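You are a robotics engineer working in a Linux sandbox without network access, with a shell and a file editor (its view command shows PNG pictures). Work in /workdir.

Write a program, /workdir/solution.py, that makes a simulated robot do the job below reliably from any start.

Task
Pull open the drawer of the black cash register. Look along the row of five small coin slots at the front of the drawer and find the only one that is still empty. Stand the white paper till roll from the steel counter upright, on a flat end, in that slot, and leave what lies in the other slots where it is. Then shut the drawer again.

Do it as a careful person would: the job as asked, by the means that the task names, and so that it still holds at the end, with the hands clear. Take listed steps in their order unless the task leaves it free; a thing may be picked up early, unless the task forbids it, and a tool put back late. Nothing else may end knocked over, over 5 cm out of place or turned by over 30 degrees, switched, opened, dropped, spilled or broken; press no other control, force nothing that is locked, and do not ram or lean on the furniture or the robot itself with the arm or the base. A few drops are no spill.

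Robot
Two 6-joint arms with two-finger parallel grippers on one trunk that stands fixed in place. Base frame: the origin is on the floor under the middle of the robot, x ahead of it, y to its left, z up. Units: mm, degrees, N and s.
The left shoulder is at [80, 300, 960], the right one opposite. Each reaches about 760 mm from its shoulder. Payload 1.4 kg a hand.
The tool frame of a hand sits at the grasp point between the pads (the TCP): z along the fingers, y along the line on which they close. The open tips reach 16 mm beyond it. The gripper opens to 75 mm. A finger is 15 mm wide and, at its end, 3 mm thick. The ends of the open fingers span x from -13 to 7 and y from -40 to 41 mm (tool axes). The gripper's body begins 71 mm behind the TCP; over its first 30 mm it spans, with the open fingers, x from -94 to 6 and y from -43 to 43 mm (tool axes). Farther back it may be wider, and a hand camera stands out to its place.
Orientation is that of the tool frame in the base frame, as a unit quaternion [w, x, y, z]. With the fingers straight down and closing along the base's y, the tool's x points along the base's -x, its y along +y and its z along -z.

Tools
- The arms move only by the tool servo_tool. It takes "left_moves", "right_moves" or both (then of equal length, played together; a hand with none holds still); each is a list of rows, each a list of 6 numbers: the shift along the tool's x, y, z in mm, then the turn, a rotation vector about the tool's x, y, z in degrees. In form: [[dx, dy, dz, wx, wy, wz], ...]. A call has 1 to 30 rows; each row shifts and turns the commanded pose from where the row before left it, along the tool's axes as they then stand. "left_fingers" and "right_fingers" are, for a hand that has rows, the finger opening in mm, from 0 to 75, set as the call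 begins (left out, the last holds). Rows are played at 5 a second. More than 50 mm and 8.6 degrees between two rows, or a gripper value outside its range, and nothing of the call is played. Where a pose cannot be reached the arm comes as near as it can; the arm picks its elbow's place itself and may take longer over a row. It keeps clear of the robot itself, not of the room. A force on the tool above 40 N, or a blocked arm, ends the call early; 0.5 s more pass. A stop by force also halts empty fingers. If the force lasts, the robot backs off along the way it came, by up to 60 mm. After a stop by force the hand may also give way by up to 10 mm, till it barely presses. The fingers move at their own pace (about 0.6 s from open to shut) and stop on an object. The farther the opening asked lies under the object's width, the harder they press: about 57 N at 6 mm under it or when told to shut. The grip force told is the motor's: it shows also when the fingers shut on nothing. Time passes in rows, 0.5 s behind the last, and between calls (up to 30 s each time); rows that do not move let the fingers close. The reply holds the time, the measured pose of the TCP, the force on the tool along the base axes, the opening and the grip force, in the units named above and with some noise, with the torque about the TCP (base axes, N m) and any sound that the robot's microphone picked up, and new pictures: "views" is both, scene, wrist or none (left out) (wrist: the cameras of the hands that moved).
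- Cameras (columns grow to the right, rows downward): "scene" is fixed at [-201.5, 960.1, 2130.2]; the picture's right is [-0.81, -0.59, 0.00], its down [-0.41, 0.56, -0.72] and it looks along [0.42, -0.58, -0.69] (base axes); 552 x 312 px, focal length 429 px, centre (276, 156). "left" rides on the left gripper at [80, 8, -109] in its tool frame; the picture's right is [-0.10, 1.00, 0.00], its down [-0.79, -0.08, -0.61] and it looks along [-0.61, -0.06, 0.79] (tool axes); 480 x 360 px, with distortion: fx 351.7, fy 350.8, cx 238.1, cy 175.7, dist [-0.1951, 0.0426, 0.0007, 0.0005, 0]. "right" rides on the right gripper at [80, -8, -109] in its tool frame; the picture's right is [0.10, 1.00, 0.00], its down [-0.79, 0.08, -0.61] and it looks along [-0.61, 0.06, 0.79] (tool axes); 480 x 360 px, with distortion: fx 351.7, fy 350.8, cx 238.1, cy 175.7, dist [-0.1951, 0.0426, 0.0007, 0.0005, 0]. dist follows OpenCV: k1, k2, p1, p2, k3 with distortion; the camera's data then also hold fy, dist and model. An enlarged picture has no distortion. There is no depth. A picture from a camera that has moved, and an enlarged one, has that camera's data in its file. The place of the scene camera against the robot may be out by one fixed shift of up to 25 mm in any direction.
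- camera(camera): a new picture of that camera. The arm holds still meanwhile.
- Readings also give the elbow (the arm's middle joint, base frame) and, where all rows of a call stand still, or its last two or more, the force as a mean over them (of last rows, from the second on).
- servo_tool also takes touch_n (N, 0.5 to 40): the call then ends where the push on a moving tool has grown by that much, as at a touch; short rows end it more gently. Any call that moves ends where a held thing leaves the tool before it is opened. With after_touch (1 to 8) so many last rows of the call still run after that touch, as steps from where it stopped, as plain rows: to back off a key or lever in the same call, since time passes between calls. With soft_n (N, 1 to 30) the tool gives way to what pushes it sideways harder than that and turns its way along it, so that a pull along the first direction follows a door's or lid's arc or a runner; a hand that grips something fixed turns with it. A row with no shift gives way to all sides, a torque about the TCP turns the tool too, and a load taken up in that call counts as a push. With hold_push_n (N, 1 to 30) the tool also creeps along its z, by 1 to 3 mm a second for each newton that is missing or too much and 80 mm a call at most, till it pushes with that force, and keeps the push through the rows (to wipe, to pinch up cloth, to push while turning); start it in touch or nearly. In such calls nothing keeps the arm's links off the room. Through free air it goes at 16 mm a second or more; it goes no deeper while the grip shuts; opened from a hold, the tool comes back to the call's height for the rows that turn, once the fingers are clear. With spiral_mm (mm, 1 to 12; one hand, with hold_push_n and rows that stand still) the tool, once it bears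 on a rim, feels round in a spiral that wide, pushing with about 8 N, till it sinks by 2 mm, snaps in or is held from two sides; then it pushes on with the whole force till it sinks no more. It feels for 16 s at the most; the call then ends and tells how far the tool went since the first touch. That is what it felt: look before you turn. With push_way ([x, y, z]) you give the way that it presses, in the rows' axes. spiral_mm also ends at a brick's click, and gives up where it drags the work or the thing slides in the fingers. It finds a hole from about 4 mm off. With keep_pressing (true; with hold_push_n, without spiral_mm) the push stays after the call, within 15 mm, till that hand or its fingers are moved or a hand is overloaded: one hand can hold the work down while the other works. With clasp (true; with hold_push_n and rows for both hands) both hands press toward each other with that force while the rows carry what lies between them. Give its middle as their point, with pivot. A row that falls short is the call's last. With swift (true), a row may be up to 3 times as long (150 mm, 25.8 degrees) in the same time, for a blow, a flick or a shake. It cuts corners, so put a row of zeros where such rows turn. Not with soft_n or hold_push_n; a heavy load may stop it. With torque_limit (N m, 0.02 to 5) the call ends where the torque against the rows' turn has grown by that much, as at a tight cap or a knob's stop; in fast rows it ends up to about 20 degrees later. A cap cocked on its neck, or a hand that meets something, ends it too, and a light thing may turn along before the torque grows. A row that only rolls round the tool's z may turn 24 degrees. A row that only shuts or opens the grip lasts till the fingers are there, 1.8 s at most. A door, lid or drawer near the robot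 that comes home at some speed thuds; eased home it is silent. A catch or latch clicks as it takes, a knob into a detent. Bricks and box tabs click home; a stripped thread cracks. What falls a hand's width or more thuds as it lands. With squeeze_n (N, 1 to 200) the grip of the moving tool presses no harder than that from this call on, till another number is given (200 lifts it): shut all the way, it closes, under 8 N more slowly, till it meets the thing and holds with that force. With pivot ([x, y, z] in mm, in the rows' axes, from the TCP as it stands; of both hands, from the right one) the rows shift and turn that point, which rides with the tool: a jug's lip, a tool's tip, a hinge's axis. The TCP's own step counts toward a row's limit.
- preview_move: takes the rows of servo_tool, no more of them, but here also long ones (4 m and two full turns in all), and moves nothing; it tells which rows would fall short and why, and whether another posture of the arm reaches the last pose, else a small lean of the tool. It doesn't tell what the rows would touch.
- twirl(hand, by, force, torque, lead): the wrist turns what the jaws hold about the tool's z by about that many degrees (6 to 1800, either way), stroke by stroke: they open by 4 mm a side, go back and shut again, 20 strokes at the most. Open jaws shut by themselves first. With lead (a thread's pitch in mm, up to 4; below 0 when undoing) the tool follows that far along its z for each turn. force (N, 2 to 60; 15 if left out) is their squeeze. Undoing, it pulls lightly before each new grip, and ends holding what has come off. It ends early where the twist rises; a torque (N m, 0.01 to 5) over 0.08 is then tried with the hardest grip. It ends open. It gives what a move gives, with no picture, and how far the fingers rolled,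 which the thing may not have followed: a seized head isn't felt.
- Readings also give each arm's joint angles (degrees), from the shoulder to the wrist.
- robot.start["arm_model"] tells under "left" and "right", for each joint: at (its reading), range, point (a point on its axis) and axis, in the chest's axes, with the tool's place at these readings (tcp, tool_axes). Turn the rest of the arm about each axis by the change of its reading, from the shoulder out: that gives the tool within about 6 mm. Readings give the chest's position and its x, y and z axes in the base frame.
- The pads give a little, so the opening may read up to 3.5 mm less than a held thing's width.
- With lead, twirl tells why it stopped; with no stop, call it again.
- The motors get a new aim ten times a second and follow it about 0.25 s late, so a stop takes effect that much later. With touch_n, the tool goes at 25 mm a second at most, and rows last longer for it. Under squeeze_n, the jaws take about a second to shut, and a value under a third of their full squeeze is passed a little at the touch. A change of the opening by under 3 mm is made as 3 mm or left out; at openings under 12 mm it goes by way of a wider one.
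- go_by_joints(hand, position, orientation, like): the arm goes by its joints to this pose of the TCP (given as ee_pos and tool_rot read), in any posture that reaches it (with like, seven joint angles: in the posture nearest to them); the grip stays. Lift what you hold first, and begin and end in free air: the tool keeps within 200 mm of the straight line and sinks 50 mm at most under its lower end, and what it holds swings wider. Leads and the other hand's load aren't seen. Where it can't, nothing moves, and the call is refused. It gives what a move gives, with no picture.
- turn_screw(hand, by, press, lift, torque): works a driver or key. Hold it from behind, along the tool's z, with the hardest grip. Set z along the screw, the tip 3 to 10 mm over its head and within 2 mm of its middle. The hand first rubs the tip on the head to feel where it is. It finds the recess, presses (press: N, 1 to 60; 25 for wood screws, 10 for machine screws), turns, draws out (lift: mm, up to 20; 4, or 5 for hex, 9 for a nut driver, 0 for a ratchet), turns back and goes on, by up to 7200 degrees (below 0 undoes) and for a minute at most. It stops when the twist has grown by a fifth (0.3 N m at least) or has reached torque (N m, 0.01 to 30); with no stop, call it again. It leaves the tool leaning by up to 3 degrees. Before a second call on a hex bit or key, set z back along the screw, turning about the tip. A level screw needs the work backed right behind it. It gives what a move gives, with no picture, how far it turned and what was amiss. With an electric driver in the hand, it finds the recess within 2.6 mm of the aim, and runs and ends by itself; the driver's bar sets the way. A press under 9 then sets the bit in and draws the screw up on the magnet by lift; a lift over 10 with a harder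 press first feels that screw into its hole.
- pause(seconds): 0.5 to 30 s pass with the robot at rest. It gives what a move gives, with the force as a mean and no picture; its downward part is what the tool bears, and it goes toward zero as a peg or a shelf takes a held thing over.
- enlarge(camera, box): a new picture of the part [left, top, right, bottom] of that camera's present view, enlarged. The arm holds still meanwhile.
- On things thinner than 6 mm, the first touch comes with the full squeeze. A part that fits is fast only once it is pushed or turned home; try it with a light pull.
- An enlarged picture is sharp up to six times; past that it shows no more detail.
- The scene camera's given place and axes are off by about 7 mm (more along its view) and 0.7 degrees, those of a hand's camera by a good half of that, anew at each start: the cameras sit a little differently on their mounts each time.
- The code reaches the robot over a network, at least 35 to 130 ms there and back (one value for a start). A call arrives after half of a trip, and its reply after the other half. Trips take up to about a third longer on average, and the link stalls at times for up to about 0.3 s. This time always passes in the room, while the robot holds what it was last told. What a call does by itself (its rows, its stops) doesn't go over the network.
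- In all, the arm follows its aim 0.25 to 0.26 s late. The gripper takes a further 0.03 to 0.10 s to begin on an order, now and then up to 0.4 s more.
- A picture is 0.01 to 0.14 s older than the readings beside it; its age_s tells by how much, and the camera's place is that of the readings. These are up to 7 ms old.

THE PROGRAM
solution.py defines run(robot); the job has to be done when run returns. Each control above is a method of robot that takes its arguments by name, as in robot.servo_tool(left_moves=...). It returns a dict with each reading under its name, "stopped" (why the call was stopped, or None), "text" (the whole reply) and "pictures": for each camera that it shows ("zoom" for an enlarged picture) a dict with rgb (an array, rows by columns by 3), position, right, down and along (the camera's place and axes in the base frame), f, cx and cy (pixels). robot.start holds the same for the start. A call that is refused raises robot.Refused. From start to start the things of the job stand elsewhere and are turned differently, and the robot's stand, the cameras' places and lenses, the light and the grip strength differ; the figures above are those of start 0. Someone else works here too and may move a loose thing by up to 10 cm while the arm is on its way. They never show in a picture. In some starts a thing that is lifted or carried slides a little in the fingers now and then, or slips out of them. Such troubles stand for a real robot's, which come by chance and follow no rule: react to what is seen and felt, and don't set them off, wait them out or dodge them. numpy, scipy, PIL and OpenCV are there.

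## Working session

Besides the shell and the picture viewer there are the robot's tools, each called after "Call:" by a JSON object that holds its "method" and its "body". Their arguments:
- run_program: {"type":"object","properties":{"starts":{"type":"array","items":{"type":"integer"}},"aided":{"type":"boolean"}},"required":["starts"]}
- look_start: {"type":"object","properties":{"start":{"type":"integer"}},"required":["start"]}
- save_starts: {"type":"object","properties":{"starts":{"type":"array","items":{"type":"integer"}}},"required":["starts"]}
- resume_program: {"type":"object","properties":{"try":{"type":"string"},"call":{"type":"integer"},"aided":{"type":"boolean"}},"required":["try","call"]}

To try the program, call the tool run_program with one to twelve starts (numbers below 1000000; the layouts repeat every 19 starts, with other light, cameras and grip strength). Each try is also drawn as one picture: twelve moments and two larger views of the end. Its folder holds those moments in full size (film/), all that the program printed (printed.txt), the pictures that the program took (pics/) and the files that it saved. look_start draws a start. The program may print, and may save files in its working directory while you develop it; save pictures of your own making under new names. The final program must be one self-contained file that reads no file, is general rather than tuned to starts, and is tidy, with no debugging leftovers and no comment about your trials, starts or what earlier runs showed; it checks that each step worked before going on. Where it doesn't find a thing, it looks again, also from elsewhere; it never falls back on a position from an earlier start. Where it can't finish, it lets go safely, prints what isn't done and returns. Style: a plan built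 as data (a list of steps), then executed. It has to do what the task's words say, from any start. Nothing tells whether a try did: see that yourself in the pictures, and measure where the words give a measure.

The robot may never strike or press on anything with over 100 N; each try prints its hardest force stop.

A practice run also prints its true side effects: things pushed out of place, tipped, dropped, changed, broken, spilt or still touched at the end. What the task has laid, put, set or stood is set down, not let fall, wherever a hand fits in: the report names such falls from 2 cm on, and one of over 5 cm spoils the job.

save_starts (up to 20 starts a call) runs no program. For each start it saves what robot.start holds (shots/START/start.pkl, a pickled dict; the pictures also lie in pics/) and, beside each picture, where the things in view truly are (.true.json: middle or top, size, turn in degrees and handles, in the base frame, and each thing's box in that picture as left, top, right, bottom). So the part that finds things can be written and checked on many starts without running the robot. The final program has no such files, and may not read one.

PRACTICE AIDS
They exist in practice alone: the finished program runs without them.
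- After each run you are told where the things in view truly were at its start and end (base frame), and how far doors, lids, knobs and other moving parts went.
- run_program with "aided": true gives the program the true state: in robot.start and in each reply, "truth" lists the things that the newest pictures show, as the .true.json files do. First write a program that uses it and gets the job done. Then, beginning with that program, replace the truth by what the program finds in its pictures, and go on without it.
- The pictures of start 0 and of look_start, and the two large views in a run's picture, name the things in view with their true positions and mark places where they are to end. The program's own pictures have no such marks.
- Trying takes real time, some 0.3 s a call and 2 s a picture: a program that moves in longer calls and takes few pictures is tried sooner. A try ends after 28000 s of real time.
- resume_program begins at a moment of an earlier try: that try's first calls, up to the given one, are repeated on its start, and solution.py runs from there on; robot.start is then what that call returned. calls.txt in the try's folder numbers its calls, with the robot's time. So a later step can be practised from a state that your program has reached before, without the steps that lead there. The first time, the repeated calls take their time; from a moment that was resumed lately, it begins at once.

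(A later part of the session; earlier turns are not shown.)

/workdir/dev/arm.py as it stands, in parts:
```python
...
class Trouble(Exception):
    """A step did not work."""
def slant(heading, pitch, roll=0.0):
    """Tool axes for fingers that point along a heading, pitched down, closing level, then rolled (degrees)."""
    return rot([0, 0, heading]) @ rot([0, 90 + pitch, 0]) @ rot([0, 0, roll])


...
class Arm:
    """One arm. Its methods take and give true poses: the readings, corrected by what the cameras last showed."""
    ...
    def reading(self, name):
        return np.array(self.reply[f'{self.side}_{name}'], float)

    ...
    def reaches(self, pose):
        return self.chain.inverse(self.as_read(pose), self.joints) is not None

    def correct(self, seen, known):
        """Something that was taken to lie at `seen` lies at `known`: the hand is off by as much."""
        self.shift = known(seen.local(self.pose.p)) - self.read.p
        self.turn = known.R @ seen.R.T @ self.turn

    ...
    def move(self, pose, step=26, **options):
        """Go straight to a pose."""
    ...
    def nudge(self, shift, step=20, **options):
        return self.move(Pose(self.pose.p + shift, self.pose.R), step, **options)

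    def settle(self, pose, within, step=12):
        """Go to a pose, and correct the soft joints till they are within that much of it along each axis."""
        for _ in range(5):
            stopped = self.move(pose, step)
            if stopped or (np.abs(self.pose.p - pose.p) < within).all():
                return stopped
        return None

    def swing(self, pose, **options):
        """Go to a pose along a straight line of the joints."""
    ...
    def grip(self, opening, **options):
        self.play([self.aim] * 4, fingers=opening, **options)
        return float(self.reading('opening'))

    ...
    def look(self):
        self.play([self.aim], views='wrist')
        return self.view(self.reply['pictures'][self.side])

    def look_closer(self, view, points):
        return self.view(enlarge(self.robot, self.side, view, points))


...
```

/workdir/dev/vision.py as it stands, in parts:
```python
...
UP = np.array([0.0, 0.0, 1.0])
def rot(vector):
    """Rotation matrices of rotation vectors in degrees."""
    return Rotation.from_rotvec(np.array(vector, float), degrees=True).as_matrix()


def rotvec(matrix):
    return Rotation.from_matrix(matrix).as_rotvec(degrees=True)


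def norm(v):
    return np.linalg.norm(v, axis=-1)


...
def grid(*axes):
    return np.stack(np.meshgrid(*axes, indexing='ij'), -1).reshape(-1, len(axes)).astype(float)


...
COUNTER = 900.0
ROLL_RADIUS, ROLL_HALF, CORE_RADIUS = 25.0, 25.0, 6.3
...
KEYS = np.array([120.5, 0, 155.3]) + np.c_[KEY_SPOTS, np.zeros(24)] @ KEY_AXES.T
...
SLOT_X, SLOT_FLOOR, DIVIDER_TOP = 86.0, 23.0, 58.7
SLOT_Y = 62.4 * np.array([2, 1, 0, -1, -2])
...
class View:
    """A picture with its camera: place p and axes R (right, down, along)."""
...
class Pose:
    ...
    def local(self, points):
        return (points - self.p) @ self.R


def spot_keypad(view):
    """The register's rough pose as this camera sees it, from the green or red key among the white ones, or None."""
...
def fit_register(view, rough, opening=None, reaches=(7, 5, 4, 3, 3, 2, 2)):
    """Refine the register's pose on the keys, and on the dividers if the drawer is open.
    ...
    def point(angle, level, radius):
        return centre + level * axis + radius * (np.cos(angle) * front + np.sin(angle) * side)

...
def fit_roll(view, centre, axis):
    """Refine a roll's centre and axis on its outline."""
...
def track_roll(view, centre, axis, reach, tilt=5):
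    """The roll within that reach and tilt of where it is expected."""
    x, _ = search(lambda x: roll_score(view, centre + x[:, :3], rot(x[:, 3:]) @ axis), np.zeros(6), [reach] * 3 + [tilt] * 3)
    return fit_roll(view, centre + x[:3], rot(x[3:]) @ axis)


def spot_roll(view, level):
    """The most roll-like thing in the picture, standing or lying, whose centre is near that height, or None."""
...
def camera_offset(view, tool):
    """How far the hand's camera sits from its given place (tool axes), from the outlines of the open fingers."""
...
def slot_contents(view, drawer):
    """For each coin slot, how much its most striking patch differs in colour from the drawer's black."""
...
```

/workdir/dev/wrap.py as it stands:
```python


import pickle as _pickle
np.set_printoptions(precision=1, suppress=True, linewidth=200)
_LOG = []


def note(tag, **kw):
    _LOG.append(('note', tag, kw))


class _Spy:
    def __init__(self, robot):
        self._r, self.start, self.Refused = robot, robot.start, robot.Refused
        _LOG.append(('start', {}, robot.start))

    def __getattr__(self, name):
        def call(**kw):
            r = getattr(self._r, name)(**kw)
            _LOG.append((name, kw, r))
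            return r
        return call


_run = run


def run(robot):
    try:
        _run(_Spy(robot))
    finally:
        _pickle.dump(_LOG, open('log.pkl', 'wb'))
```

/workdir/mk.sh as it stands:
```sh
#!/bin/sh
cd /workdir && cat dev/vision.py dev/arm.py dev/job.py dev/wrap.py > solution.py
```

```bash
cd /workdir && cat > dev/job.py <<'EOF'


# ---------------------------------------------------------------- the job

REGISTER_VIEWS = [Pose([474, -295, 1290], slant(45, 13, 131)), Pose([420, -200, 1230], slant(15, 15, 100))]
ROLL_VIEWS = [Pose([325, 295, 1130], slant(-12, 60, 10)), Pose([237, 373, 1189], slant(20, 40, 96)),
              Pose([234, 213, 1166], slant(-33, 39, -108))]
HANDLE_AXES, HANDLE_HEIGHT, HANDLE_GAP = slant(0, 13, 88), 59, 54


def check(condition, trouble):
    if not condition:
        raise Trouble(trouble)


def freely(stopped):
    check(not stopped, f'a move was cut short: {stopped}')


def upright(pose):
    """The pose stood level on the counter."""
    return Pose([*pose.p[:2], COUNTER], rot([0, 0, np.degrees(np.arctan2(pose.R[1, 0], pose.R[0, 0]))]))


def levelling(axis):
    """The small turn that makes an axis vertical."""
    return rot(np.degrees(np.cross(axis, UP)))


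class Job:
    def __init__(self, robot):
        self.robot, self.left, self.right = robot, Arm(robot, 'left'), Arm(robot, 'right')
        self.register = self.slot = self.roll = self.held = self.handle_bias = None
        self.opening = 0.0

    def drawer(self, point):
        return self.register(np.array(point, float) - [self.opening, 0, 0])

    def at_handle(self, shift):
        along = np.clip(-100 - self.register.p[1], -40, 40)
        return Pose(self.drawer(np.add([0, along, HANDLE_HEIGHT], shift)), self.register.R @ HANDLE_AXES)

    def raise_hands(self, attempt):
        for hand in (self.left, self.right):
            hand.eye += camera_offset(View(self.robot.start['pictures'][hand.side]), hand.read)[0]
            freely(hand.move(Pose(hand.pose.p + [-10, 0, 160], slant(0, 68))))
        freely(self.left.move(ROLL_VIEWS[0]))

    def sight_keys(self):
        view = self.right.look()
        seen = spot_keypad(view)
        if seen is None:
            return None
        seen = fit_register(view, seen)[0]
        closer = self.right.look_closer(view, seen(KEYS.mean(0) + 1.35 * (KEYS - KEYS.mean(0))))
        seen, _, share, _ = fit_register(closer, seen)
        note('keys', share=share, p=seen.p, r=rotvec(seen.R))
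        return seen if share > 0.6 else None

    def find_register(self, attempt):
        freely(self.right.swing(REGISTER_VIEWS[attempt % len(REGISTER_VIEWS)]))
        seen = self.sight_keys()
        check(seen, 'the register is not to be seen')
        self.register = upright(seen)
        self.right.correct(seen, self.register)

    def feel_forward(self, goal, force):
        """Push the right hand on toward a pose till something holds it. Returns how far it stays short."""
        short = np.inf
        for _ in range(6):
            stopped = self.right.move(goal, 5, touch_n=force)
            before, short = short, (goal.p - self.right.pose.p) @ self.register.R[:, 0]
            if not stopped or before - short < 2.5:
                break
        return short

    def grip_handle(self):
        """Slip the upper finger in between the handle and the top of the drawer's front, and grip."""
        hand, rise = self.right, 0
        for _ in range(5):
            freely(hand.move(self.at_handle([-70, 0, rise]), fingers=HANDLE_GAP))
            freely(hand.settle(self.at_handle([-45, 0, rise]), 4))
            freely(hand.settle(self.at_handle([-30, 0, rise]), 3))
            depth = 25 - self.feel_forward(self.at_handle([25, 0, rise]), 9)
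            note('touch', p=self.register.local(hand.pose.p), rise=rise)
            if depth < -12:
                rise += 8
                continue
            width = hand.grip(0)
            note('grip', w=width, p=self.register.local(hand.pose.p))
            if 20 < width < 34:
                return
            hand.grip(HANDLE_GAP)
            rise -= 8
        raise Trouble('the handle is not in the fingers')

    def open_drawer(self, attempt):
        hand = self.right
        freely(hand.swing(self.at_handle([-120, 30, 160]), fingers=HANDLE_GAP))
        seen = self.sight_keys()
        if seen is not None:
            hand.correct(seen, self.register)
        note('right bias', s=hand.shift, r=rotvec(hand.turn))
        self.grip_handle()
        start, out = hand.pose, -self.register.R[:, 0]
        way = next(way for way in range(288, 0, -6) if hand.reaches(Pose(start.p + way * out, start.R)))
        freely(hand.nudge(way * out, 14, soft_n=8))
        self.opening = norm(hand.pose.p - start.p)
        note('pulled', way=way, d=hand.pose.p - start.p, w=float(hand.reading('opening')), f=hand.reading('contact_force'))
        self.handle_bias = hand.shift + self.at_handle([0, 0, 0]).p - hand.pose.p, hand.turn
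        hand.grip(HANDLE_GAP)
        freely(hand.nudge(30 * out))
        freely(hand.nudge([30, 0, 130]))

    def watch(self, y):
        """Take the right hand's camera to where it sees into the slot at that y."""
        freely(self.right.swing(Pose(self.drawer([SLOT_X - 47, y - 207, 306]), self.register.R @ slant(56, 20, 142)), fingers=0))
        view = self.right.look()
        seen = spot_keypad(view) or self.register
        seen = fit_register(view, seen)[0]
        seen, opening, keys, dividers = fit_register(view, seen, self.opening, (10, 8, 5, 3, 3, 2))
        note('drawer', keys=keys, div=dividers, o=opening, p=seen.p, r=rotvec(seen.R))
        check(dividers > 0.6, 'the dividers are not to be seen')
        self.opening = opening
        self.right.correct(seen, self.register)
        return self.right.view(self.right.reply['pictures']['right'])

    def find_slot(self, attempt):
        contents = slot_contents(self.watch(SLOT_Y[1]), Pose(self.drawer([0, 0, 0]), self.register.R))
        note('contents', c=contents)
        self.slot = SLOT_Y[contents.argmin()]

    def sight_roll(self, near):
        hand = self.left
        seen = track_roll(hand.look(), self.roll, UP, 25) if near else spot_roll(hand.look(), COUNTER + ROLL_HALF)
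        check(seen, 'the roll is not to be seen')
        note('roll', c=seen.centre, a=seen.axis * 57.3, m=tuple(seen[2:]))
        check(seen.outline > 0.6 and seen.contrast > 0.3, 'the roll is not where it was')
        check(seen.axis[2] > 0.9, 'the roll lies')
        turn = levelling(seen.axis)
        self.roll = np.append((hand.pose.p + turn @ (seen.centre - hand.pose.p))[:2], COUNTER + ROLL_HALF)
        hand.correct(Pose(seen.centre, np.eye(3)), Pose(self.roll, turn))

    def heading(self, point):
        x, y, _ = point - self.left.chain.point[0]
        return np.clip(np.degrees(np.arctan2(y, x)), -40, 40)

    def pick_roll(self, attempt):
        hand = self.left
        if attempt:
            hand.grip(75)
            freely(hand.nudge([-20, 0, 60]))
            freely(hand.move(ROLL_VIEWS[0]))
        self.sight_roll(False)
        for back, up in ((100, 55), (50, 25), (2, 0)):
            heading, top = self.heading(self.roll), self.roll + [0, 0, ROLL_HALF - 3]
            pitch = next((t for t in np.arange(44, 25, -1.5) if hand.reaches(Pose(top, slant(heading, t)))), None)
            check(pitch, 'the roll is out of reach')
            pose = Pose(top + rot([0, 0, heading]) @ [-back, 0, up], slant(heading, pitch))
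            freely(hand.settle(pose, 2 + up / 8, 26 if up > 50 else 10))
            if up:
                self.sight_roll(True)
        width = hand.grip(0)
        note('grasp', w=width, rel=rot([0, 0, -heading]) @ (hand.pose.p - self.roll), pitch=pitch)
        check(42 < width < 53, 'the roll is not in the fingers')
        self.held = hand.pose.local(self.roll) * [1, 0, 1], UP @ hand.pose.R
        freely(hand.nudge([0, 0, 25], 8))

    def holding(self, centre, heading):
        """The left hand's pose that has the roll upright at a place, or as nearly upright as the arm can."""
        offset, axis = self.held
        axes = slant(heading, np.degrees(np.arctan2(axis[2], axis[0])) % 360 - 180)
        axes = levelling(axes @ axis) @ axes
        for lean in np.arange(0, 16, 1.5):
            leant = rot(-lean * axes[:, 1]) @ axes
            if self.left.reaches(Pose(centre - leant @ offset, leant)):
                if lean: note('lean', t=lean)
                return Pose(centre - leant @ offset, leant)
        raise Trouble('the slot is out of reach')

    def sight_held(self):
        hand = self.left
        centre, axis = hand.pose(self.held[0]), hand.pose.R @ self.held[1]
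        view = self.right.look()
        seen = track_roll(view, centre, axis, 35)
        seen = fit_roll(self.right.look_closer(view, seen.centre + grid(*[[-35, 35]] * 3)), seen.centre, seen.axis)
        note('observed', c=seen.centre - self.drawer([SLOT_X, self.slot, SLOT_FLOOR + 25]), d=seen.centre - centre, a=seen.axis * 57.3, m=tuple(seen[2:]))
        check(seen.outline > 0.4, 'the roll in the hand is not to be seen')
        hand.correct(Pose(centre, np.eye(3)), Pose(seen.centre, rot(np.degrees(np.cross(axis, seen.axis)))))
        return seen

    def place_roll(self, attempt):
        hand = self.left
        seat = self.drawer([SLOT_X - 2, self.slot, SLOT_FLOOR + ROLL_HALF])
        freely(hand.move(self.holding(np.array([(self.roll[0] + min(self.roll[0], seat[0])) / 2, self.roll[1], seat[2] + 77]),
                                      self.heading(self.roll)), 20))
        heading = self.heading(seat)
        for up in (77, 55, 45):
            freely(hand.settle(self.holding(seat + [0, 0, up], heading), [4, 1.5, 4] if up < 50 else 8, 20))
            self.sight_held()
        for up in (25, -2):
            freely(hand.move(self.holding(seat + [0, 0, up], heading), 4))
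            height = (hand.pose(self.held[0]) - seat)[2]
            note('down', h=hand.pose(self.held[0]) - seat, f=hand.reading('contact_force'))
            check(height < up + 9, 'the roll does not go into the slot')
        hand.grip(58)
        freely(hand.nudge([0, 0, 25], 8))
        freely(hand.nudge(-60 * hand.pose.R[:, 2], fingers=75))
        freely(hand.move(ROLL_VIEWS[0]))
        view = self.right.look()
        seen = fit_roll(self.right.look_closer(view, seat + grid(*[[-45, 45]] * 3)), seat, UP)
        note('observed', c=seen.centre - seat, a=seen.axis * 57.3, m=tuple(seen[2:]))

    def shut_drawer(self, attempt):
        hand = self.right
        hand.shift, hand.turn = self.handle_bias
        freely(hand.swing(self.at_handle([-10, 0, 130])))
        freely(hand.move(self.at_handle([-32, 0, 50])))
        freely(hand.settle(self.at_handle([-32, 0, 0]), 4))
        self.opening = 0
        freely(hand.move(self.at_handle([-35, 0, 0]), 12))
        short = self.feel_forward(self.at_handle([5, 0, 0]), 18)
        note('shut', short=short, p=self.register.local(hand.pose.p))
        freely(hand.move(self.at_handle([-100, 0, 0])))
        freely(hand.nudge([0, 0, 100]))


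Step = namedtuple('Step', 'aim action attempts')
PLAN = [
    Step('raise the hands', Job.raise_hands, 1),
    Step('find the register', Job.find_register, 2),
    Step('pull the drawer open', Job.open_drawer, 1),
    Step('find the empty slot', Job.find_slot, 1),
    Step('pick up the roll', Job.pick_roll, 3),
    Step('stand the roll in the slot', Job.place_roll, 1),
    Step('shut the drawer', Job.shut_drawer, 1),
]


def run(robot):
    job = Job(robot)
    for step in PLAN:
        for attempt in range(step.attempts):
            try:
                step.action(job, attempt)
                break
            except Trouble as trouble:
                print(f'{step.aim}: {trouble}')
        else:
            job.left.look(); job.right.look()
            return
EOF
./mk.sh
```

```text
(no output)
```

Call:
{"method": "run_program", "body": {"starts": [0,1,3,4,6,7,8,9,10,17], "aided": true}}

```text
start 0: the program ran to its end; ended at 107 s after 57 calls; force stops 0; side effects: none; picture: runs/018_start0/film.png
truly, at the start (base frame, mm): cash register cash drawer middle [875.0, -50.0, 936.0], slid to 0.0 (shut 0.0, open 300.0); till roll middle [551.0, 361.0, 925.0], turned 143.0 degrees
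truly, at the end (base frame, mm): cash register cash drawer middle [875.0, -50.0, 936.0], slid to -0.0 (shut 0.0, open 300.0); till roll middle [799.0, 15.0, 948.0], turned 104.0 degrees; beer token middle [781.0, -50.0, 926.0], turned 0.0 degrees; cash register cash key middle [827.0, -169.0, 1054.0], slid to -0.0 (shut 0.0, open 2.0); cash register five key middle [873.0, -49.0, 1068.0], slid to -0.0 (shut 0.0, open 2.0); beer token middle [781.0, 75.0, 926.0], turned 0.0 degrees; cash register void key middle [896.0, -169.0, 1076.0], slid to -0.0 (shut 0.0, open 2.0)
truly, parts that move: cash register cash drawer slides from 0 (shut) to 300 (open) mm: 0 at the start, 0 to 295 on the way, -0 at the end; cash register cash key slides from 0 (shut) to 2 (open) mm: -0 at the start, -0 to -0 on the way, -0 at the end; cash register one key slides from 0 (shut) to 2 (open) mm: -0 at the start, -0 to -0 on the way, -0 at the end; cash register five key slides from 0 (shut) to 2 (open) mm: -0 at the start, -0 to -0 on the way, -0 at the end; cash register void key slides from 0 (shut) to 2 (open) mm: -0 at the start, -0 to -0 on the way, -0 at the end

start 1: the program ran to its end; ended at 104 s after 57 calls; force stops 0; side effects: none; picture: runs/018_start1/film.png
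truly, at the start (base frame, mm): cash register cash drawer middle [825.0, -100.0, 936.0], slid to -0.0 (shut 0.0, open 300.0); till roll middle [611.0, 147.0, 925.0], turned -56.0 degrees; cash register cash key middle [777.0, -219.0, 1054.0], slid to -0.0 (shut 0.0, open 2.0)
truly, at the end (base frame, mm): cash register cash drawer middle [825.0, -100.0, 936.0], slid to -0.0 (shut 0.0, open 300.0); till roll middle [755.0, -36.0, 948.0], turned -84.0 degrees; cash register one key middle [800.0, -75.0, 1061.0], slid to -0.0 (shut 0.0, open 2.0); beer token middle [763.0, -100.0, 926.0], turned 0.0 degrees; cash register cash key middle [777.0, -219.0, 1054.0], slid to -0.0 (shut 0.0, open 2.0); cash register five key middle [823.0, -99.0, 1068.0], slid to -0.0 (shut 0.0, open 2.0); beer token middle [763.0, 25.0, 926.0], turned 0.0 degrees; cash register void key middle [846.0, -219.0, 1076.0], slid to -0.0 (shut 0.0, open 2.0)
truly, parts that move: cash register cash drawer slides from 0 (shut) to 300 (open) mm: -0 at the start, -0 to 290.9 on the way, -0 at the end; cash register cash key slides from 0 (shut) to 2 (open) mm: -0 at the start, -0 to -0 on the way, -0 at the end; cash register void key slides from 0 (shut) to 2 (open) mm: -0 at the start, -0 to -0 on the way, -0 at the end; cash register one key slides from 0 (shut) to 2 (open) mm: -0 at the start, -0 to -0 on the way, -0 at the end; cash register five key slides from 0 (shut) to 2 (open) mm: -0 at the start, -0 to -0 on the way, -0 at the end

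start 3: the program ran to its end; ended at 106 s after 59 calls; force stops 0; side effects: till roll is still touched; picture: runs/018_start3/film.png
truly, at the start (base frame, mm): cash register cash drawer middle [875.0, -150.0, 936.0], slid to 0.0 (shut 0.0, open 300.0); till roll middle [666.0, 126.0, 925.0], turned -39.0 degrees
truly, at the end (base frame, mm): cash register cash drawer middle [584.0, -150.0, 936.0], slid to 291.3 (shut 0.0, open 300.0); till roll middle [591.0, 122.0, 1024.0], turned -37.0 degrees; second cash register coin slot top [501.0, -88.0, 923.0], turned -90.0 degrees; beer token middle [514.0, -25.0, 926.0], turned 0.0 degrees; beer token middle [514.0, -150.0, 926.0], turned 0.0 degrees; beer token middle [514.0, -275.0, 926.0], turned 0.0 degrees; beer token middle [514.0, -212.0, 926.0], turned 0.0 degrees; cash register one key middle [850.0, -125.0, 1061.0], slid to -0.0 (shut 0.0, open 2.0); cash register five key middle [873.0, -149.0, 1068.0], slid to -0.0 (shut 0.0, open 2.0); cash register cash key middle [827.0, -269.0, 1054.0], slid to -0.0 (shut 0.0, open 2.0); round tray middle [930.0, 300.0, 912.0], turned 0.0 degrees
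truly, parts that move: cash register cash drawer slides from 0 (shut) to 300 (open) mm: 0 at the start, 0 to 291.4 on the way, 291.3 at the end; cash register cash key slides from 0 (shut) to 2 (open) mm: -0 at the start, -0 to -0 on the way, -0 at the end; cash register one key slides from 0 (shut) to 2 (open) mm: -0 at the start, -0 to -0 on the way, -0 at the end; cash register five key slides from 0 (shut) to 2 (open) mm: -0 at the start, -0 to -0 on the way, -0 at the end; cash register void key slides from 0 (shut) to 2 (open) mm: -0 at the start, -0 to -0 on the way, -0 at the end
pick up the roll: a move was cut short: out of reach
stand the roll in the slot: a move was cut short: stopped in row 6 (left hand): the arm was blocked; the commanded pose is now the measured one

start 4: the program ran to its end; ended at 104 s after 57 calls; force stops 0; side effects: none; picture: runs/018_start4/film.png
truly, at the start (base frame, mm): cash register cash drawer middle [925.0, -50.0, 936.0], slid to 0.0 (shut 0.0, open 300.0); till roll middle [642.0, 190.0, 925.0], turned -19.0 degrees
truly, at the end (base frame, mm): cash register cash drawer middle [925.0, -50.0, 936.0], slid to -0.0 (shut 0.0, open 300.0); till roll middle [848.0, 13.0, 948.0], turned -49.0 degrees; cash register cash key middle [877.0, -169.0, 1054.0], slid to -0.0 (shut 0.0, open 2.0); beer token middle [864.0, -50.0, 926.0], turned 0.0 degrees; cash register one key middle [900.0, -25.0, 1061.0], slid to -0.0 (shut 0.0, open 2.0); cash register five key middle [923.0, -49.0, 1068.0], slid to -0.0 (shut 0.0, open 2.0); beer token middle [864.0, 75.0, 926.0], turned 0.0 degrees; cash register void key middle [946.0, -169.0, 1076.0], slid to -0.0 (shut 0.0, open 2.0)
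truly, parts that move: cash register cash drawer slides from 0 (shut) to 300 (open) mm: 0 at the start, 0 to 288.1 on the way, -0 at the end; cash register one key slides from 0 (shut) to 2 (open) mm: -0 at the start, -0 to -0 on the way, -0 at the end; cash register cash key slides from 0 (shut) to 2 (open) mm: -0 at the start, -0 to -0 on the way, -0 at the end; cash register five key slides from 0 (shut) to 2 (open) mm: -0 at the start, -0 to -0 on the way, -0 at the end; cash register void key slides from 0 (shut) to 2 (open) mm: -0 at the start, -0 to -0 on the way, -0 at the end

start 6: the program ran to its end; ended at 100 s after 57 calls; force stops 0; side effects: none; picture: runs/018_start6/film.png
truly, at the start (base frame, mm): cash register cash drawer middle [875.0, -100.0, 936.0], slid to 0.0 (shut 0.0, open 300.0); till roll middle [601.0, 195.0, 925.0], turned -35.0 degrees
truly, at the end (base frame, mm): cash register cash drawer middle [875.0, -100.0, 936.0], slid to 0.0 (shut 0.0, open 300.0); till roll middle [794.0, -38.0, 948.0], turned -59.0 degrees; cash register cash key middle [827.0, -219.0, 1054.0], slid to -0.0 (shut 0.0, open 2.0); cash register one key middle [850.0, -75.0, 1061.0], slid to -0.0 (shut 0.0, open 2.0); beer token middle [814.0, -100.0, 926.0], turned 0.0 degrees; cash register five key middle [873.0, -99.0, 1068.0], slid to -0.0 (shut 0.0, open 2.0); beer token middle [814.0, 25.0, 926.0], turned 0.0 degrees; cash register void key middle [896.0, -219.0, 1076.0], slid to -0.0 (shut 0.0, open 2.0)
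truly, parts that move: cash register cash drawer slides from 0 (shut) to 300 (open) mm: 0 at the start, 0 to 289.4 on the way, 0 at the end; cash register cash key slides from 0 (shut) to 2 (open) mm: -0 at the start, -0 to -0 on the way, -0 at the end; cash register one key slides from 0 (shut) to 2 (open) mm: -0 at the start, -0 to -0 on the way, -0 at the end; cash register five key slides from 0 (shut) to 2 (open) mm: -0 at the start, -0 to -0 on the way, -0 at the end; cash register void key slides from 0 (shut) to 2 (open) mm: -0 at the start, -0 to -0 on the way, -0 at the end

start 7: the program ran to its end; ended at 102 s after 57 calls; force stops 0; side effects: none; picture: runs/018_start7/film.png
truly, at the start (base frame, mm): cash register cash drawer middle [875.0, -100.0, 936.0], slid to 0.0 (shut 0.0, open 300.0); till roll middle [622.0, 305.0, 925.0], turned 34.0 degrees
truly, at the end (base frame, mm): cash register cash drawer middle [875.0, -100.0, 936.0], slid to 0.0 (shut 0.0, open 300.0); till roll middle [807.0, -38.0, 948.0], turned -13.0 degrees; cash register one key middle [850.0, -75.0, 1061.0], slid to -0.0 (shut 0.0, open 2.0); beer token middle [815.0, -100.0, 926.0], turned 0.0 degrees; cash register cash key middle [827.0, -219.0, 1054.0], slid to -0.0 (shut 0.0, open 2.0); cash register five key middle [873.0, -99.0, 1068.0], slid to -0.0 (shut 0.0, open 2.0); beer token middle [815.0, 25.0, 926.0], turned 0.0 degrees; cash register void key middle [896.0, -219.0, 1076.0], slid to -0.0 (shut 0.0, open 2.0)
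truly, parts that move: cash register cash drawer slides from 0 (shut) to 300 (open) mm: 0 at the start, 0 to 292 on the way, 0 at the end; cash register cash key slides from 0 (shut) to 2 (open) mm: -0 at the start, -0 to -0 on the way, -0 at the end; cash register one key slides from 0 (shut) to 2 (open) mm: -0 at the start, -0 to -0 on the way, -0 at the end; cash register five key slides from 0 (shut) to 2 (open) mm: -0 at the start, -0 to -0 on the way, -0 at the end; cash register void key slides from 0 (shut) to 2 (open) mm: -0 at the start, -0 to -0 on the way, -0 at the end

start 8: the program ran to its end; ended at 128 s after 77 calls; force stops 0; side effects: none; picture: runs/018_start8/film.png
truly, at the start (base frame, mm): cash register cash drawer middle [875.0, -150.0, 936.0], slid to 0.0 (shut 0.0, open 300.0); till roll middle [572.0, 174.0, 925.0], turned -144.0 degrees
truly, at the end (base frame, mm): cash register cash drawer middle [875.0, -150.0, 936.0], slid to -0.0 (shut 0.0, open 300.0); till roll middle [802.0, -87.0, 948.0], turned -168.0 degrees; beer token middle [787.0, -150.0, 926.0], turned 0.0 degrees; beer token middle [786.0, -25.0, 926.0], turned -1.0 degrees; cash register one key middle [850.0, -125.0, 1061.0], slid to -0.0 (shut 0.0, open 2.0); cash register five key middle [873.0, -149.0, 1068.0], slid to -0.0 (shut 0.0, open 2.0); cash register cash key middle [827.0, -269.0, 1054.0], slid to -0.0 (shut 0.0, open 2.0); cash register void key middle [896.0, -269.0, 1076.0], slid to -0.0 (shut 0.0, open 2.0)
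truly, parts that move: cash register cash drawer slides from 0 (shut) to 300 (open) mm: 0 at the start, 0 to 290.4 on the way, -0 at the end; cash register cash key slides from 0 (shut) to 2 (open) mm: -0 at the start, -0 to -0 on the way, -0 at the end; cash register one key slides from 0 (shut) to 2 (open) mm: -0 at the start, -0 to -0 on the way, -0 at the end; cash register five key slides from 0 (shut) to 2 (open) mm: -0 at the start, -0 to -0 on the way, -0 at the end; cash register void key slides from 0 (shut) to 2 (open) mm: -0 at the start, -0 to -0 on the way, -0 at the end
pick up the roll: a move was cut short: stopped in row 4 (left hand): the held thing left the tool; the commanded pose is now the measured one

start 9: the program ran to its end; ended at 102 s after 58 calls; force stops 0; side effects: none; picture: runs/018_start9/film.png
truly, at the start (base frame, mm): cash register cash drawer middle [875.0, -100.0, 936.0], slid to 0.0 (shut 0.0, open 300.0); till roll middle [616.0, 215.0, 925.0], turned 44.0 degrees
truly, at the end (base frame, mm): cash register cash drawer middle [875.0, -100.0, 936.0], slid to -0.0 (shut 0.0, open 300.0); till roll middle [806.0, -38.0, 948.0], turned 12.0 degrees; beer token middle [783.0, -100.0, 926.0], turned 0.0 degrees; cash register cash key middle [827.0, -219.0, 1054.0], slid to -0.0 (shut 0.0, open 2.0); cash register one key middle [850.0, -75.0, 1061.0], slid to -0.0 (shut 0.0, open 2.0); beer token middle [784.0, 25.0, 926.0], turned 0.0 degrees; cash register five key middle [873.0, -99.0, 1068.0], slid to -0.0 (shut 0.0, open 2.0); cash register void key middle [896.0, -219.0, 1076.0], slid to -0.0 (shut 0.0, open 2.0)
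truly, parts that move: cash register cash drawer slides from 0 (shut) to 300 (open) mm: 0 at the start, 0 to 284.7 on the way, -0 at the end; cash register cash key slides from 0 (shut) to 2 (open) mm: -0 at the start, -0 to -0 on the way, -0 at the end; cash register one key slides from 0 (shut) to 2 (open) mm: -0 at the start, -0 to -0 on the way, -0 at the end; cash register five key slides from 0 (shut) to 2 (open) mm: -0 at the start, -0 to -0 on the way, -0 at the end; cash register void key slides from 0 (shut) to 2 (open) mm: -0 at the start, -0 to -0 on the way, -0 at the end

start 10: the program ran to its end; ended at 102 s after 59 calls; force stops 0; side effects: none; picture: runs/018_start10/film.png
truly, at the start (base frame, mm): cash register cash drawer middle [825.0, -50.0, 936.0], slid to 0.0 (shut 0.0, open 300.0); till roll middle [556.0, 355.0, 925.0], turned 123.0 degrees
truly, at the end (base frame, mm): cash register cash drawer middle [825.0, -50.0, 936.0], slid to -0.0 (shut 0.0, open 300.0); till roll middle [751.0, 11.0, 948.0], turned 77.0 degrees; beer token middle [725.0, -50.0, 926.0], turned 0.0 degrees; cash register cash key middle [777.0, -169.0, 1054.0], slid to -0.0 (shut 0.0, open 2.0); cash register five key middle [823.0, -49.0, 1068.0], slid to -0.0 (shut 0.0, open 2.0); beer token middle [726.0, 75.0, 926.0], turned 0.0 degrees; cash register void key middle [846.0, -169.0, 1076.0], slid to -0.0 (shut 0.0, open 2.0)
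truly, parts that move: cash register cash drawer slides from 0 (shut) to 300 (open) mm: 0 at the start, 0 to 290.7 on the way, -0 at the end; cash register cash key slides from 0 (shut) to 2 (open) mm: -0 at the start, -0 to -0 on the way, -0 at the end; cash register void key slides from 0 (shut) to 2 (open) mm: -0 at the start, -0 to -0 on the way, -0 at the end; cash register one key slides from 0 (shut) to 2 (open) mm: -0 at the start, -0 to -0 on the way, -0 at the end; cash register five key slides from 0 (shut) to 2 (open) mm: -0 at the start, -0 to -0 on the way, -0 at the end

start 17: the program ran to its end; ended at 104 s after 59 calls; force stops 0; side effects: none; picture: runs/018_start17/film.png
truly, at the start (base frame, mm): cash register cash drawer middle [925.0, -100.0, 936.0], slid to 0.0 (shut 0.0, open 300.0); till roll middle [569.0, 252.0, 925.0], turned -3.0 degrees
truly, at the end (base frame, mm): cash register cash drawer middle [925.0, -100.0, 936.0], slid to -0.0 (shut 0.0, open 300.0); till roll middle [849.0, -37.0, 948.0], turned -30.0 degrees; beer token middle [848.0, -100.0, 926.0], turned 0.0 degrees; cash register one key middle [900.0, -75.0, 1061.0], slid to -0.0 (shut 0.0, open 2.0); cash register cash key middle [877.0, -219.0, 1054.0], slid to -0.0 (shut 0.0, open 2.0); beer token middle [847.0, 25.0, 926.0], turned 1.0 degrees; cash register five key middle [923.0, -99.0, 1068.0], slid to -0.0 (shut 0.0, open 2.0); cash register void key middle [946.0, -219.0, 1076.0], slid to -0.0 (shut 0.0, open 2.0)
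truly, parts that move: cash register cash drawer slides from 0 (shut) to 300 (open) mm: 0 at the start, 0 to 285.4 on the way, -0 at the end; cash register cash key slides from 0 (shut) to 2 (open) mm: -0 at the start, -0 to -0 on the way, -0 at the end; cash register one key slides from 0 (shut) to 2 (open) mm: -0 at the start, -0 to -0 on the way, -0 at the end; cash register five key slides from 0 (shut) to 2 (open) mm: -0 at the start, -0 to -0 on the way, -0 at the end; cash register void key slides from 0 (shut) to 2 (open) mm: -0 at the start, -0 to -0 on the way, -0 at the end
```

```bash
cd /workdir && python3 dev/notes.py -c '018_start3' | cut -c1-250 | sed -n '24,200p'; python3 dev/notes.py -c '018_start8' | cut -c1-250 | sed -n '24,62p'
```

```text
20 right 11 35.7 [701.0, -103.7, 970.7] [-1.4, -0.2, 0.6] 53.6 [18, 46, 0, 87, -30, 107, 92] stopped in row 7 (right hand): the force on the tool changed by as much as was asked; the commanded pose now lies on the row's line, as far along as the tool
21 right 7 36.8 [701.0, -103.6, 970.7] [-0.6, 1.0, 0.2] 53.6 [18, 46, 0, 87, -30, 107, 92] stopped in row 2 (right hand): the force on the tool changed by as much as was asked; the commanded pose now lies on the row's line, as far along as the tool g
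  [21] touch p=[-7.1 40.3 52.8] rise=-8 
22 right 4 38.4 [702.1, -102.8, 976.1] [0.1, 1.0, 0.5] 28.4 [18, 46, 0, 87, -31, 107, 93] None
  [22] grip w=28.40 p=[-6.  41.1 58.2] 
23 right 21 43.3 [410.0, -100.1, 974.0] [4.7, 5.4, 1.0] 27.7 [39, 0, 0, 158, -56, 127, 99] None
  [23] pulled way=288 d=[-292.1    2.7   -2.1] w=27.70 f=[4.7 5.4 1. ] {'dr': 291.4, 'roll': ([666.0, 126.0, 925.0], 0)}
24 right 4 44.9 [410.7, -105.4, 974.1] [1.1, 1.5, -1.2] 53.6 [39, 0, 0, 158, -55, 128, 97] None
25 right 2 46.0 [380.5, -111.6, 971.6] [3.2, 1.6, -1.4] 53.6 [43, -7, 0, 163, -51, 134, 99] None
26 right 7 48.0 [412.0, -102.2, 1103.2] [-1.1, -0.5, -4.8] 53.6 [40, -21, 0, 137, -13, 130, 97] None
27 right 19 52.4 [453.6, -297.5, 1237.3] [-4.8, 5.9, -5.3] 0.0 [-25, 15, 0, 62, 74, 22, 81] None
28 right 1 53.2 [453.5, -297.5, 1237.4] [-3.3, 4.0, -3.3] 0.0 [-25, 15, 0, 62, 74, 22, 81] None
  [28] drawer keys=0.92 div=1.00 o=291.00 p=[ 722.2 -168.5  897. ] r=[-1.4 -2.7  1.4] 
  [28] contents c=[212.8  55.5 240.7 140.  158.2] 
29 left 1 54.5 [326.7, 294.3, 1132.8] [0.8, -0.4, -0.5] 75.1 [1, -10, 0, 79, 81, 84, -20] None
  [29] roll c=[642.5 114.2 877.9] a=[ 3.3 -2.6 57.1] m=(1.00,1.00,0.55) 
30 left 13 60.4 [561.6, 140.2, 971.6] [-8.0, 3.3, -3.5] 75.1 [18, 30, 0, 75, 35, 92, 0] None
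31 left 1 61.3 [562.1, 132.8, 981.1] [10.3, -3.1, 1.2] 75.1 [19, 29, 0, 76, 33, 91, -1] None
32 left 1 62.1 [561.7, 132.5, 981.4] [5.2, -1.6, 1.4] 75.1 [19, 29, 0, 76, 33, 91, -1] None
  [32] roll c=[674.5 125.  931.1] a=[-0.7 -2.3 57.3] m=(0.88,1.00,0.53) 
33 left 7 64.6 [623.2, 137.2, 957.8] [-4.7, 1.0, 0.0] 75.1 [17, 42, 0, 61, 32, 94, -2] None
34 left 1 65.4 [624.2, 137.7, 958.2] [-4.9, 1.3, -0.8] 75.1 [17, 42, 0, 61, 32, 94, -2] None
  [34] roll c=[675.8 127.9 925.4] a=[ 0.5 -0.3 57.3] m=(0.97,0.88,0.53) 
35 left 6 67.6 [676.2, 128.8, 928.2] [-3.5, 0.4, 0.6] 75.1 [17, 65, 0, 24, 46, 93, -3] None
36 left 1 68.4 [678.7, 125.5, 958.3] [4.0, -0.8, 0.3] 75.1 [17, 58, 0, 33, 40, 94, -2] None
37 left 3 69.6 [667.9, 131.0, 907.0] [8.6, -3.7, 2.9] 75.1 [17, 66, 0, 26, 47, 93, -3] None
38 left 3 70.9 [676.0, 127.3, 947.8] [10.3, -3.1, 0.4] 75.1 [17, 59, 0, 33, 40, 94, -2] None
39 left 2 71.9 [670.5, 129.2, 912.1] [9.8, -2.7, 0.9] 75.1 [17, 66, 0, 25, 47, 94, -2] None
40 left 4 73.5 [678.4, 127.1, 935.1] [0.3, -0.2, 1.1] 45.7 [17, 64, 0, 25, 45, 93, -3] None
  [40] grasp w=45.70 rel=[ 2.2 -0.  24.1] pitch=41.00 
41 left 4 74.7 [675.3, 128.0, 955.8] [-5.4, 0.8, 0.6] 45.7 [17, 66, 0, 17, 51, 93, -3] None
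42 left 4 76.3 [673.1, 128.6, 947.6] [-4.3, 0.6, -0.4] 74.9 [17, 67, 0, 17, 52, 93, -3] None
43 left 4 77.8 [647.2, 130.6, 994.1] [7.5, -1.9, 1.0] 74.9 [17, 59, 0, 21, 56, 94, -2] None
44 left 15 81.5 [334.2, 295.3, 1140.5] [-1.8, -1.1, -4.8] 74.9 [4, -6, 0, 74, 84, 90, -20] None
45 left 1 82.3 [333.2, 295.8, 1138.7] [-1.7, -1.0, -6.1] 74.9 [4, -6, 0, 74, 84, 91, -20] None
  [45] roll c=[675.   94.1 975.9] a=[-3.7  2.7 57.1] m=(1.00,1.00,0.56) 
46 left 13 88.3 [567.1, 135.3, 1003.0] [-9.2, 3.4, -3.6] 74.9 [19, 28, 0, 74, 33, 92, -1] None
47 left 1 89.1 [567.2, 135.3, 1003.3] [-4.3, 1.9, -2.1] 74.9 [19, 28, 0, 74, 33, 92, -1] None
  [47] roll c=[668.8 125.6 897.3] a=[ 3.1 -2.6 57.2] m=(0.81,1.00,0.53) 
48 left 8 91.6 [624.8, 133.0, 956.6] [-5.3, 1.1, -0.6] 74.9 [18, 42, 0, 62, 31, 93, -2] None
49 left 1 92.4 [624.8, 133.1, 956.7] [-4.6, 1.2, -1.5] 74.9 [18, 42, 0, 62, 31, 93, -2] None
  [49] roll c=[676.5 127.  926.2] a=[ 0.5 -0.3 57.3] m=(1.00,1.00,0.53) 
50 left 6 94.6 [671.6, 128.5, 923.5] [-5.2, 0.6, -1.1] 74.9 [17, 62, 0, 31, 43, 94, -2] None
51 left 2 95.7 [679.6, 125.2, 937.2] [6.8, -3.5, 1.6] 74.9 [17, 63, 0, 29, 42, 93, -2] None
52 left 1 96.5 [669.5, 129.7, 931.9] [-0.5, -0.3, -1.6] 74.9 [17, 60, 0, 35, 41, 94, -2] None
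53 left 1 97.3 [675.6, 125.5, 938.3] [4.5, -2.1, 3.2] 74.9 [17, 62, 0, 29, 43, 93, -2] None
54 left 1 98.2 [673.6, 129.1, 921.4] [-6.9, 3.3, -1.2] 74.9 [17, 64, 0, 27, 45, 94, -2] None
55 left 4 100.0 [674.2, 129.7, 921.1] [-5.8, 1.3, -0.1] 45.9 [17, 64, 0, 29, 44, 94, -2] None
  [55] grasp w=45.90 rel=[-3.3  2.1 10.2] pitch=41.00 
56 left 4 101.5 [668.2, 131.3, 954.2] [1.1, -0.5, -1.3] 45.9 [17, 62, 0, 25, 49, 94, -2] None
57 left 6 104.0 [590.2, 127.6, 1018.6] [-8.1, 3.0, -5.5] 45.9 [20, 37, 0, 56, 44, 96, 0] stopped in row 6 (left hand): the arm was blocked; the commanded pose is now the measured one
58 left 1 104.8 [589.1, 128.4, 1016.5] [-8.0, 3.1, -5.6] 45.9 [20, 37, 0, 56, 44, 96, 0] None
59 right 1 105.6 [454.3, -298.0, 1238.4] [-0.1, 0.6, -0.3] 0.0 [-25, 16, 0, 62, 74, 22, 81] None
19 right 7 36.6 [415.3, -108.6, 1091.6] [-0.2, -0.2, -3.1] 54.2 [39, -20, 0, 138, -14, 130, 92] None
20 right 19 41.0 [457.5, -297.5, 1210.9] [-4.8, 4.3, -4.5] 0.0 [-25, 16, 0, 64, 75, 26, 75] None
21 right 1 41.7 [457.4, -297.6, 1210.9] [-2.6, 2.9, -3.8] 0.0 [-25, 16, 0, 64, 75, 26, 75] None
  [21] drawer keys=0.92 div=1.00 o=289.12 p=[ 743.2 -155.2  915.2] r=[ 0.6 -3.5  2.7] 
  [21] contents c=[215.   58.2 253.1 143.4 163.4] 
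22 left 1 42.9 [321.9, 294.4, 1131.3] [0.4, 0.0, 0.4] 74.9 [1, -11, 0, 80, 81, 85, -20] None
  [22] roll c=[585.4 168.7 941. ] a=[-2.6  3.5 57.1] m=(0.94,1.00,0.61) 
23 left 9 48.0 [480.0, 207.5, 985.9] [3.4, -0.3, 3.3] 74.9 [11, 3, 0, 111, 19, 88, 2] None
24 left 1 48.8 [477.9, 201.7, 1001.6] [-0.3, 0.3, -4.0] 74.9 [12, 1, 0, 110, 19, 87, 1] None
25 left 1 49.5 [478.8, 200.9, 1003.3] [0.0, -0.1, -2.6] 74.9 [12, 1, 0, 110, 19, 87, 1] None
  [25] roll c=[573.3 171.3 933. ] a=[ 0.5  0.1 57.3] m=(0.84,1.00,0.53) 
26 left 6 51.6 [526.6, 186.3, 976.5] [-4.8, 1.2, -1.3] 74.9 [13, 13, 0, 102, 16, 87, 2] None
27 left 1 52.4 [526.6, 186.2, 976.6] [-3.3, 1.4, -1.2] 74.9 [13, 13, 0, 102, 16, 87, 2] None
  [27] roll c=[574.3 171.4 924.5] a=[ 0.1 -0.1 57.3] m=(0.94,0.88,0.51) 
28 left 6 54.4 [574.1, 172.0, 954.1] [-5.2, 2.2, -1.1] 74.9 [13, 25, 0, 91, 15, 87, 1] None
29 left 4 56.0 [574.6, 171.4, 954.4] [-1.7, 0.9, -0.3] 48.6 [13, 25, 0, 91, 15, 87, 1] None
  [29] grasp w=48.60 rel=[ 0.2  0.1 23.9] pitch=44.00 
30 left 4 58.0 [571.2, 171.8, 978.9] [-0.2, 0.3, -0.6] 0.0 [13, 24, 0, 87, 21, 87, 1] stopped in row 4 (left hand): the held thing left the tool; the commanded pose is now the measured one
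31 left 4 59.8 [571.2, 171.9, 979.0] [0.0, -0.3, -0.6] 74.9 [13, 24, 0, 87, 21, 87, 1] None
32 left 4 61.1 [549.8, 171.3, 1040.5] [-0.4, -0.4, -2.4] 74.9 [14, 18, 0, 80, 33, 88, 2] None
33 left 11 64.0 [323.1, 293.0, 1139.8] [-0.1, -2.1, -2.5] 74.9 [-2, -12, 0, 80, 80, 80, -20] None
34 left 1 64.7 [323.2, 293.0, 1139.8] [-0.4, -1.5, -2.2] 74.9 [-2, -12, 0, 80, 80, 80, -20] None
  [34] roll c=[572.2 183.7 921.2] a=[-0.6 -0.2 57.3] m=(1.00,1.00,0.59) 
35 left 9 69.9 [469.9, 208.9, 988.2] [1.9, 0.4, 2.8] 74.9 [11, 0, 0, 113, 18, 87, 1] None
36 left 1 70.7 [472.2, 206.5, 1008.1] [4.3, 0.1, -0.3] 74.9 [12, 0, 0, 110, 21, 88, 1] None
37 left 1 71.5 [472.3, 206.4, 1008.2] [1.3, 0.7, -2.1] 74.9 [12, 0, 0, 110, 21, 88, 1] None
  [37] roll c=[567.  173.2 930.7] a=[ 0.2  0.2 57.3] m=(0.75,1.00,0.56) 
38 left 6 73.5 [521.2, 180.2, 975.0] [-0.4, 0.5, 1.7] 74.9 [13, 12, 0, 104, 15, 87, 2] None
39 left 1 74.3 [516.7, 187.7, 975.8] [7.5, -1.6, 0.5] 74.9 [13, 11, 0, 104, 16, 87, 1] None
40 left 1 75.0 [516.7, 187.7, 975.7] [4.9, -1.0, 1.1] 74.9 [13, 11, 0, 104, 16, 87, 1] None
  [40] roll c=[567.3 176.1 925.9] a=[ 0.3 -0.1 57.3] m=(0.97,1.00,0.50) 
41 left 6 77.1 [569.0, 177.0, 955.6] [-6.0, 1.6, -1.1] 74.9 [12, 23, 0, 93, 14, 87, 1] None
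42 left 1 77.9 [564.1, 177.6, 949.3] [1.8, 0.0, -1.0] 74.9 [13, 23, 0, 94, 14, 88, 2] None
43 left 1 78.7 [567.0, 174.1, 957.3] [1.4, -0.4, -0.7] 74.9 [13, 23, 0, 94, 14, 87, 2] None
44 left 1 79.5 [564.6, 178.8, 951.1] [6.8, -1.3, 1.4] 74.9 [13, 23, 0, 95, 14, 88, 1] None
45 left 1 80.2 [564.9, 174.6, 953.9] [-5.6, 1.1, -1.8] 74.9 [13, 23, 0, 94, 14, 87, 2] None
46 left 4 81.8 [565.7, 174.1, 954.6] [-5.3, 1.2, 0.0] 48.6 [13, 23, 0, 93, 15, 87, 2] None
  [46] grasp w=48.60 rel=[-1.3 -2.3 23.3] pitch=44.00 
47 left 4 83.2 [564.6, 175.4, 974.7] [0.5, 0.0, -3.4] 48.6 [13, 23, 0, 89, 20, 87, 2] None
```

```bash
cd /workdir && python3 dev/notes.py -otouch,grip,pulled,contents,shut,grasp,down '018*' | grep -v '^[0-9]' | cut -c1-130 | sed 's/{.*//' | tr -s ' ' | tr '\n' ';' | sed 's/==/\n==/g' | sed 's/\[[0-9]*\] //g'
```

```text
== 018_start0; touch p=[ 0.4 -39.8 59.2] rise=0 ; grip w=27.80 p=[ 1.6 -38.7 65. ] ; pulled way=288 d=[-288.5 0.7 -1.1] w=27.20 f=[ 3.2 3. -2.7] ; contents c=[177. 38.9 205.6 110.8 148.2] ; grasp w=49.00 rel=[-1.1 1.1 19.2] pitch=44.00 ; down h=[-0.5 -0.7 26. ] f=[ 7. -4.2 1.7] ; down h=[ 0.1 0.3 -0.4] f=[-0.6 1.3 1.1] ; shut short=26.06 p=[-21.1 -43.4 61.5] ;
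== 018_start1; touch p=[ 0.6 6.5 61.6] rise=0 ; grip w=28.10 p=[ 1.1 7.2 64.2] ; pulled way=288 d=[-291.3 2. -1.7] w=27.40 f=[ 5.5 7.5 -2.4] ; contents c=[199.8 50.3 232.4 136.4 153.2] ; grasp w=48.80 rel=[-2.8 1.8 22.8] pitch=44.00 ; down h=[-0.8 0.4 24.1] f=[ 3.9 -4. 1.8] ; down h=[ 3.1 -1.5 2.2] f=[ 5. -5.5 3.3] ; shut short=25.52 p=[-20.5 -5.9 65.6] ;
== 018_start10; touch p=[ 0.4 -38.4 59.5] rise=0 ; grip w=28.20 p=[ 1.5 -37.5 64.9] ; pulled way=288 d=[-291.4 0.5 -2.8] w=27.30 f=[ 3.1 1.7 -0.7] ; contents c=[158.8 39.6 180.7 98.2 123.2] ; grasp w=45.90 rel=[-2.8 -0.9 19.3] pitch=44.00 ; down h=[ 0.6 -1.4 23.3] f=[-0.6 -0.3 1.5] ; down h=[ 4.5 -0.1 1.9] f=[ 1.8 -0.5 1.2] ; shut short=25.89 p=[-20.9 -47.2 61.1] ;
== 018_start17; touch p=[ 1.3 7.1 61.3] rise=0 ; grip w=27.90 p=[ 1.7 7.4 65.9] ; pulled way=288 d=[-288.9 0.9 -1. ] w=27.20 f=[ 5.6 5. -3.5] ; contents c=[221.9 43.1 252.1 148.7 171.2] ; grasp w=48.80 rel=[-1.7 0.7 23.4] pitch=44.00 ; down h=[ 1.1 0.4 30.5] f=[ 9.5 -5.6 3.5] ; down h=[ 0.5 -1.3 -1. ] f=[ 9. -5.1 3.1] ; shut short=25.61 p=[-20.6 4.7 58.3] ;
== 018_start3; touch p=[ 4.6 41.2 61. ] rise=0 ; grip w=44.60 p=[ 5. 42.3 64.5] ; touch p=[-7.1 40.3 52.8] rise=-8 ; grip w=28.40 p=[-6. 41.1 58.2] ; pulled way=288 d=[-292.1 2.7 -2.1] w=27.70 f=[4.7 5.4 1. ] ; contents c=[212.8 55.5 240.7 140. 158.2] ; grasp w=45.70 rel=[ 2.2 -0. 24.1] pitch=41.00 ; grasp w=45.90 rel=[-3.3 2.1 10.2] pitch=41.00 ;
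== 018_start4; touch p=[ -0.1 -40.5 61.1] rise=0 ; grip w=28.10 p=[ 1. -40. 66.1] ; pulled way=288 d=[-289.1 -0.4 -1.9] w=27.40 f=[ 4.6 2.1 -5.1] ; contents c=[225.3 39.5 237.3 130.8 150.9] ; grasp w=48.10 rel=[-1.2 -0.5 22.4] pitch=44.00 ; down h=[-1.1 -0.9 25.2] f=[11. -7.1 3.5] ; down h=[ 1.8 -0.5 0.5] f=[ 4. -3. 1.6] ; shut short=25.30 p=[-20.3 -38.3 60.9] ;
== 018_start6; touch p=[ 1. -14. 59.9] rise=0 ; grip w=28.10 p=[ 2.2 -13.1 65.6] ; pulled way=288 d=[-289.4 0.1 -1.1] w=27.40 f=[ 4.6 4.3 -4.9] ; contents c=[221.7 54. 255.9 152.1 178.2] ; grasp w=45.60 rel=[-1.2 1.5 21.8] pitch=44.00 ; down h=[ 1. -0.1 24.5] f=[ 9.1 -5.7 2.4] ; down h=[ 0.2 -1.6 0.6] f=[-0.5 0.2 0.8] ; shut short=26.14 p=[-21.1 -18.4 59.6] ;
== 018_start7; touch p=[-1.6 3.3 59.6] rise=0 ; grip w=28.10 p=[-0.4 3.7 65.3] ; pulled way=288 d=[-292.9 1.2 -2. ] w=27.30 f=[ 3.4 6.5 -0.8] ; contents c=[167.7 38.7 204.3 106.8 133. ] ; grasp w=47.90 rel=[-0.1 -2.2 22.6] pitch=44.00 ; down h=[ 0.9 -0.6 25.6] f=[ 6.1 -4.7 1.5] ; down h=[ 0.7 -0.9 3.1] f=[ 4.7 -4.1 1.1] ; shut short=26.33 p=[-21.3 -8.6 59.7] ;
== 018_start8; touch p=[ 2. 40.3 60. ] rise=0 ; grip w=28.00 p=[ 2.5 40.9 64.2] ; pulled way=288 d=[-290. -1.7 -1.3] w=27.30 f=[4.8 5.2 0.2] ; contents c=[215. 58.2 253.1 143.4 163.4] ; grasp w=48.60 rel=[ 0.2 0.1 23.9] pitch=44.00 ; grasp w=48.60 rel=[-1.3 -2.3 23.3] pitch=44.00 ; down h=[-0.3 -1.8 25.7] f=[ 7.5 -7.1 3.3] ; down h=[ 0.6 -0.1 -1.3] f=[ 5.9 -5. 1.6] ; shut short=25.96 p=[-21. 30.8 64.8] ;
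== 018_start9; touch p=[ 2.5 -3.5 61.5] rise=0 ; grip w=27.70 p=[ 2.7 -2.6 63. ] ; pulled way=288 d=[-285.8 -0.4 -1. ] w=27.00 f=[ 4.3 -3.6 0.8] ; contents c=[190.9 50.6 240.3 139.2 162.1] ; grasp w=48.60 rel=[-1.8 0.6 23.8] pitch=44.00 ; down h=[-0.2 -0.9 29.1] f=[ 5.3 -3.1 0.9] ; down h=[ 3.1 -1.5 -1.1] f=[-5.1 3.6 0.6] ; shut short=25.41 p=[-20.4 -3.2 58.5] ;
```

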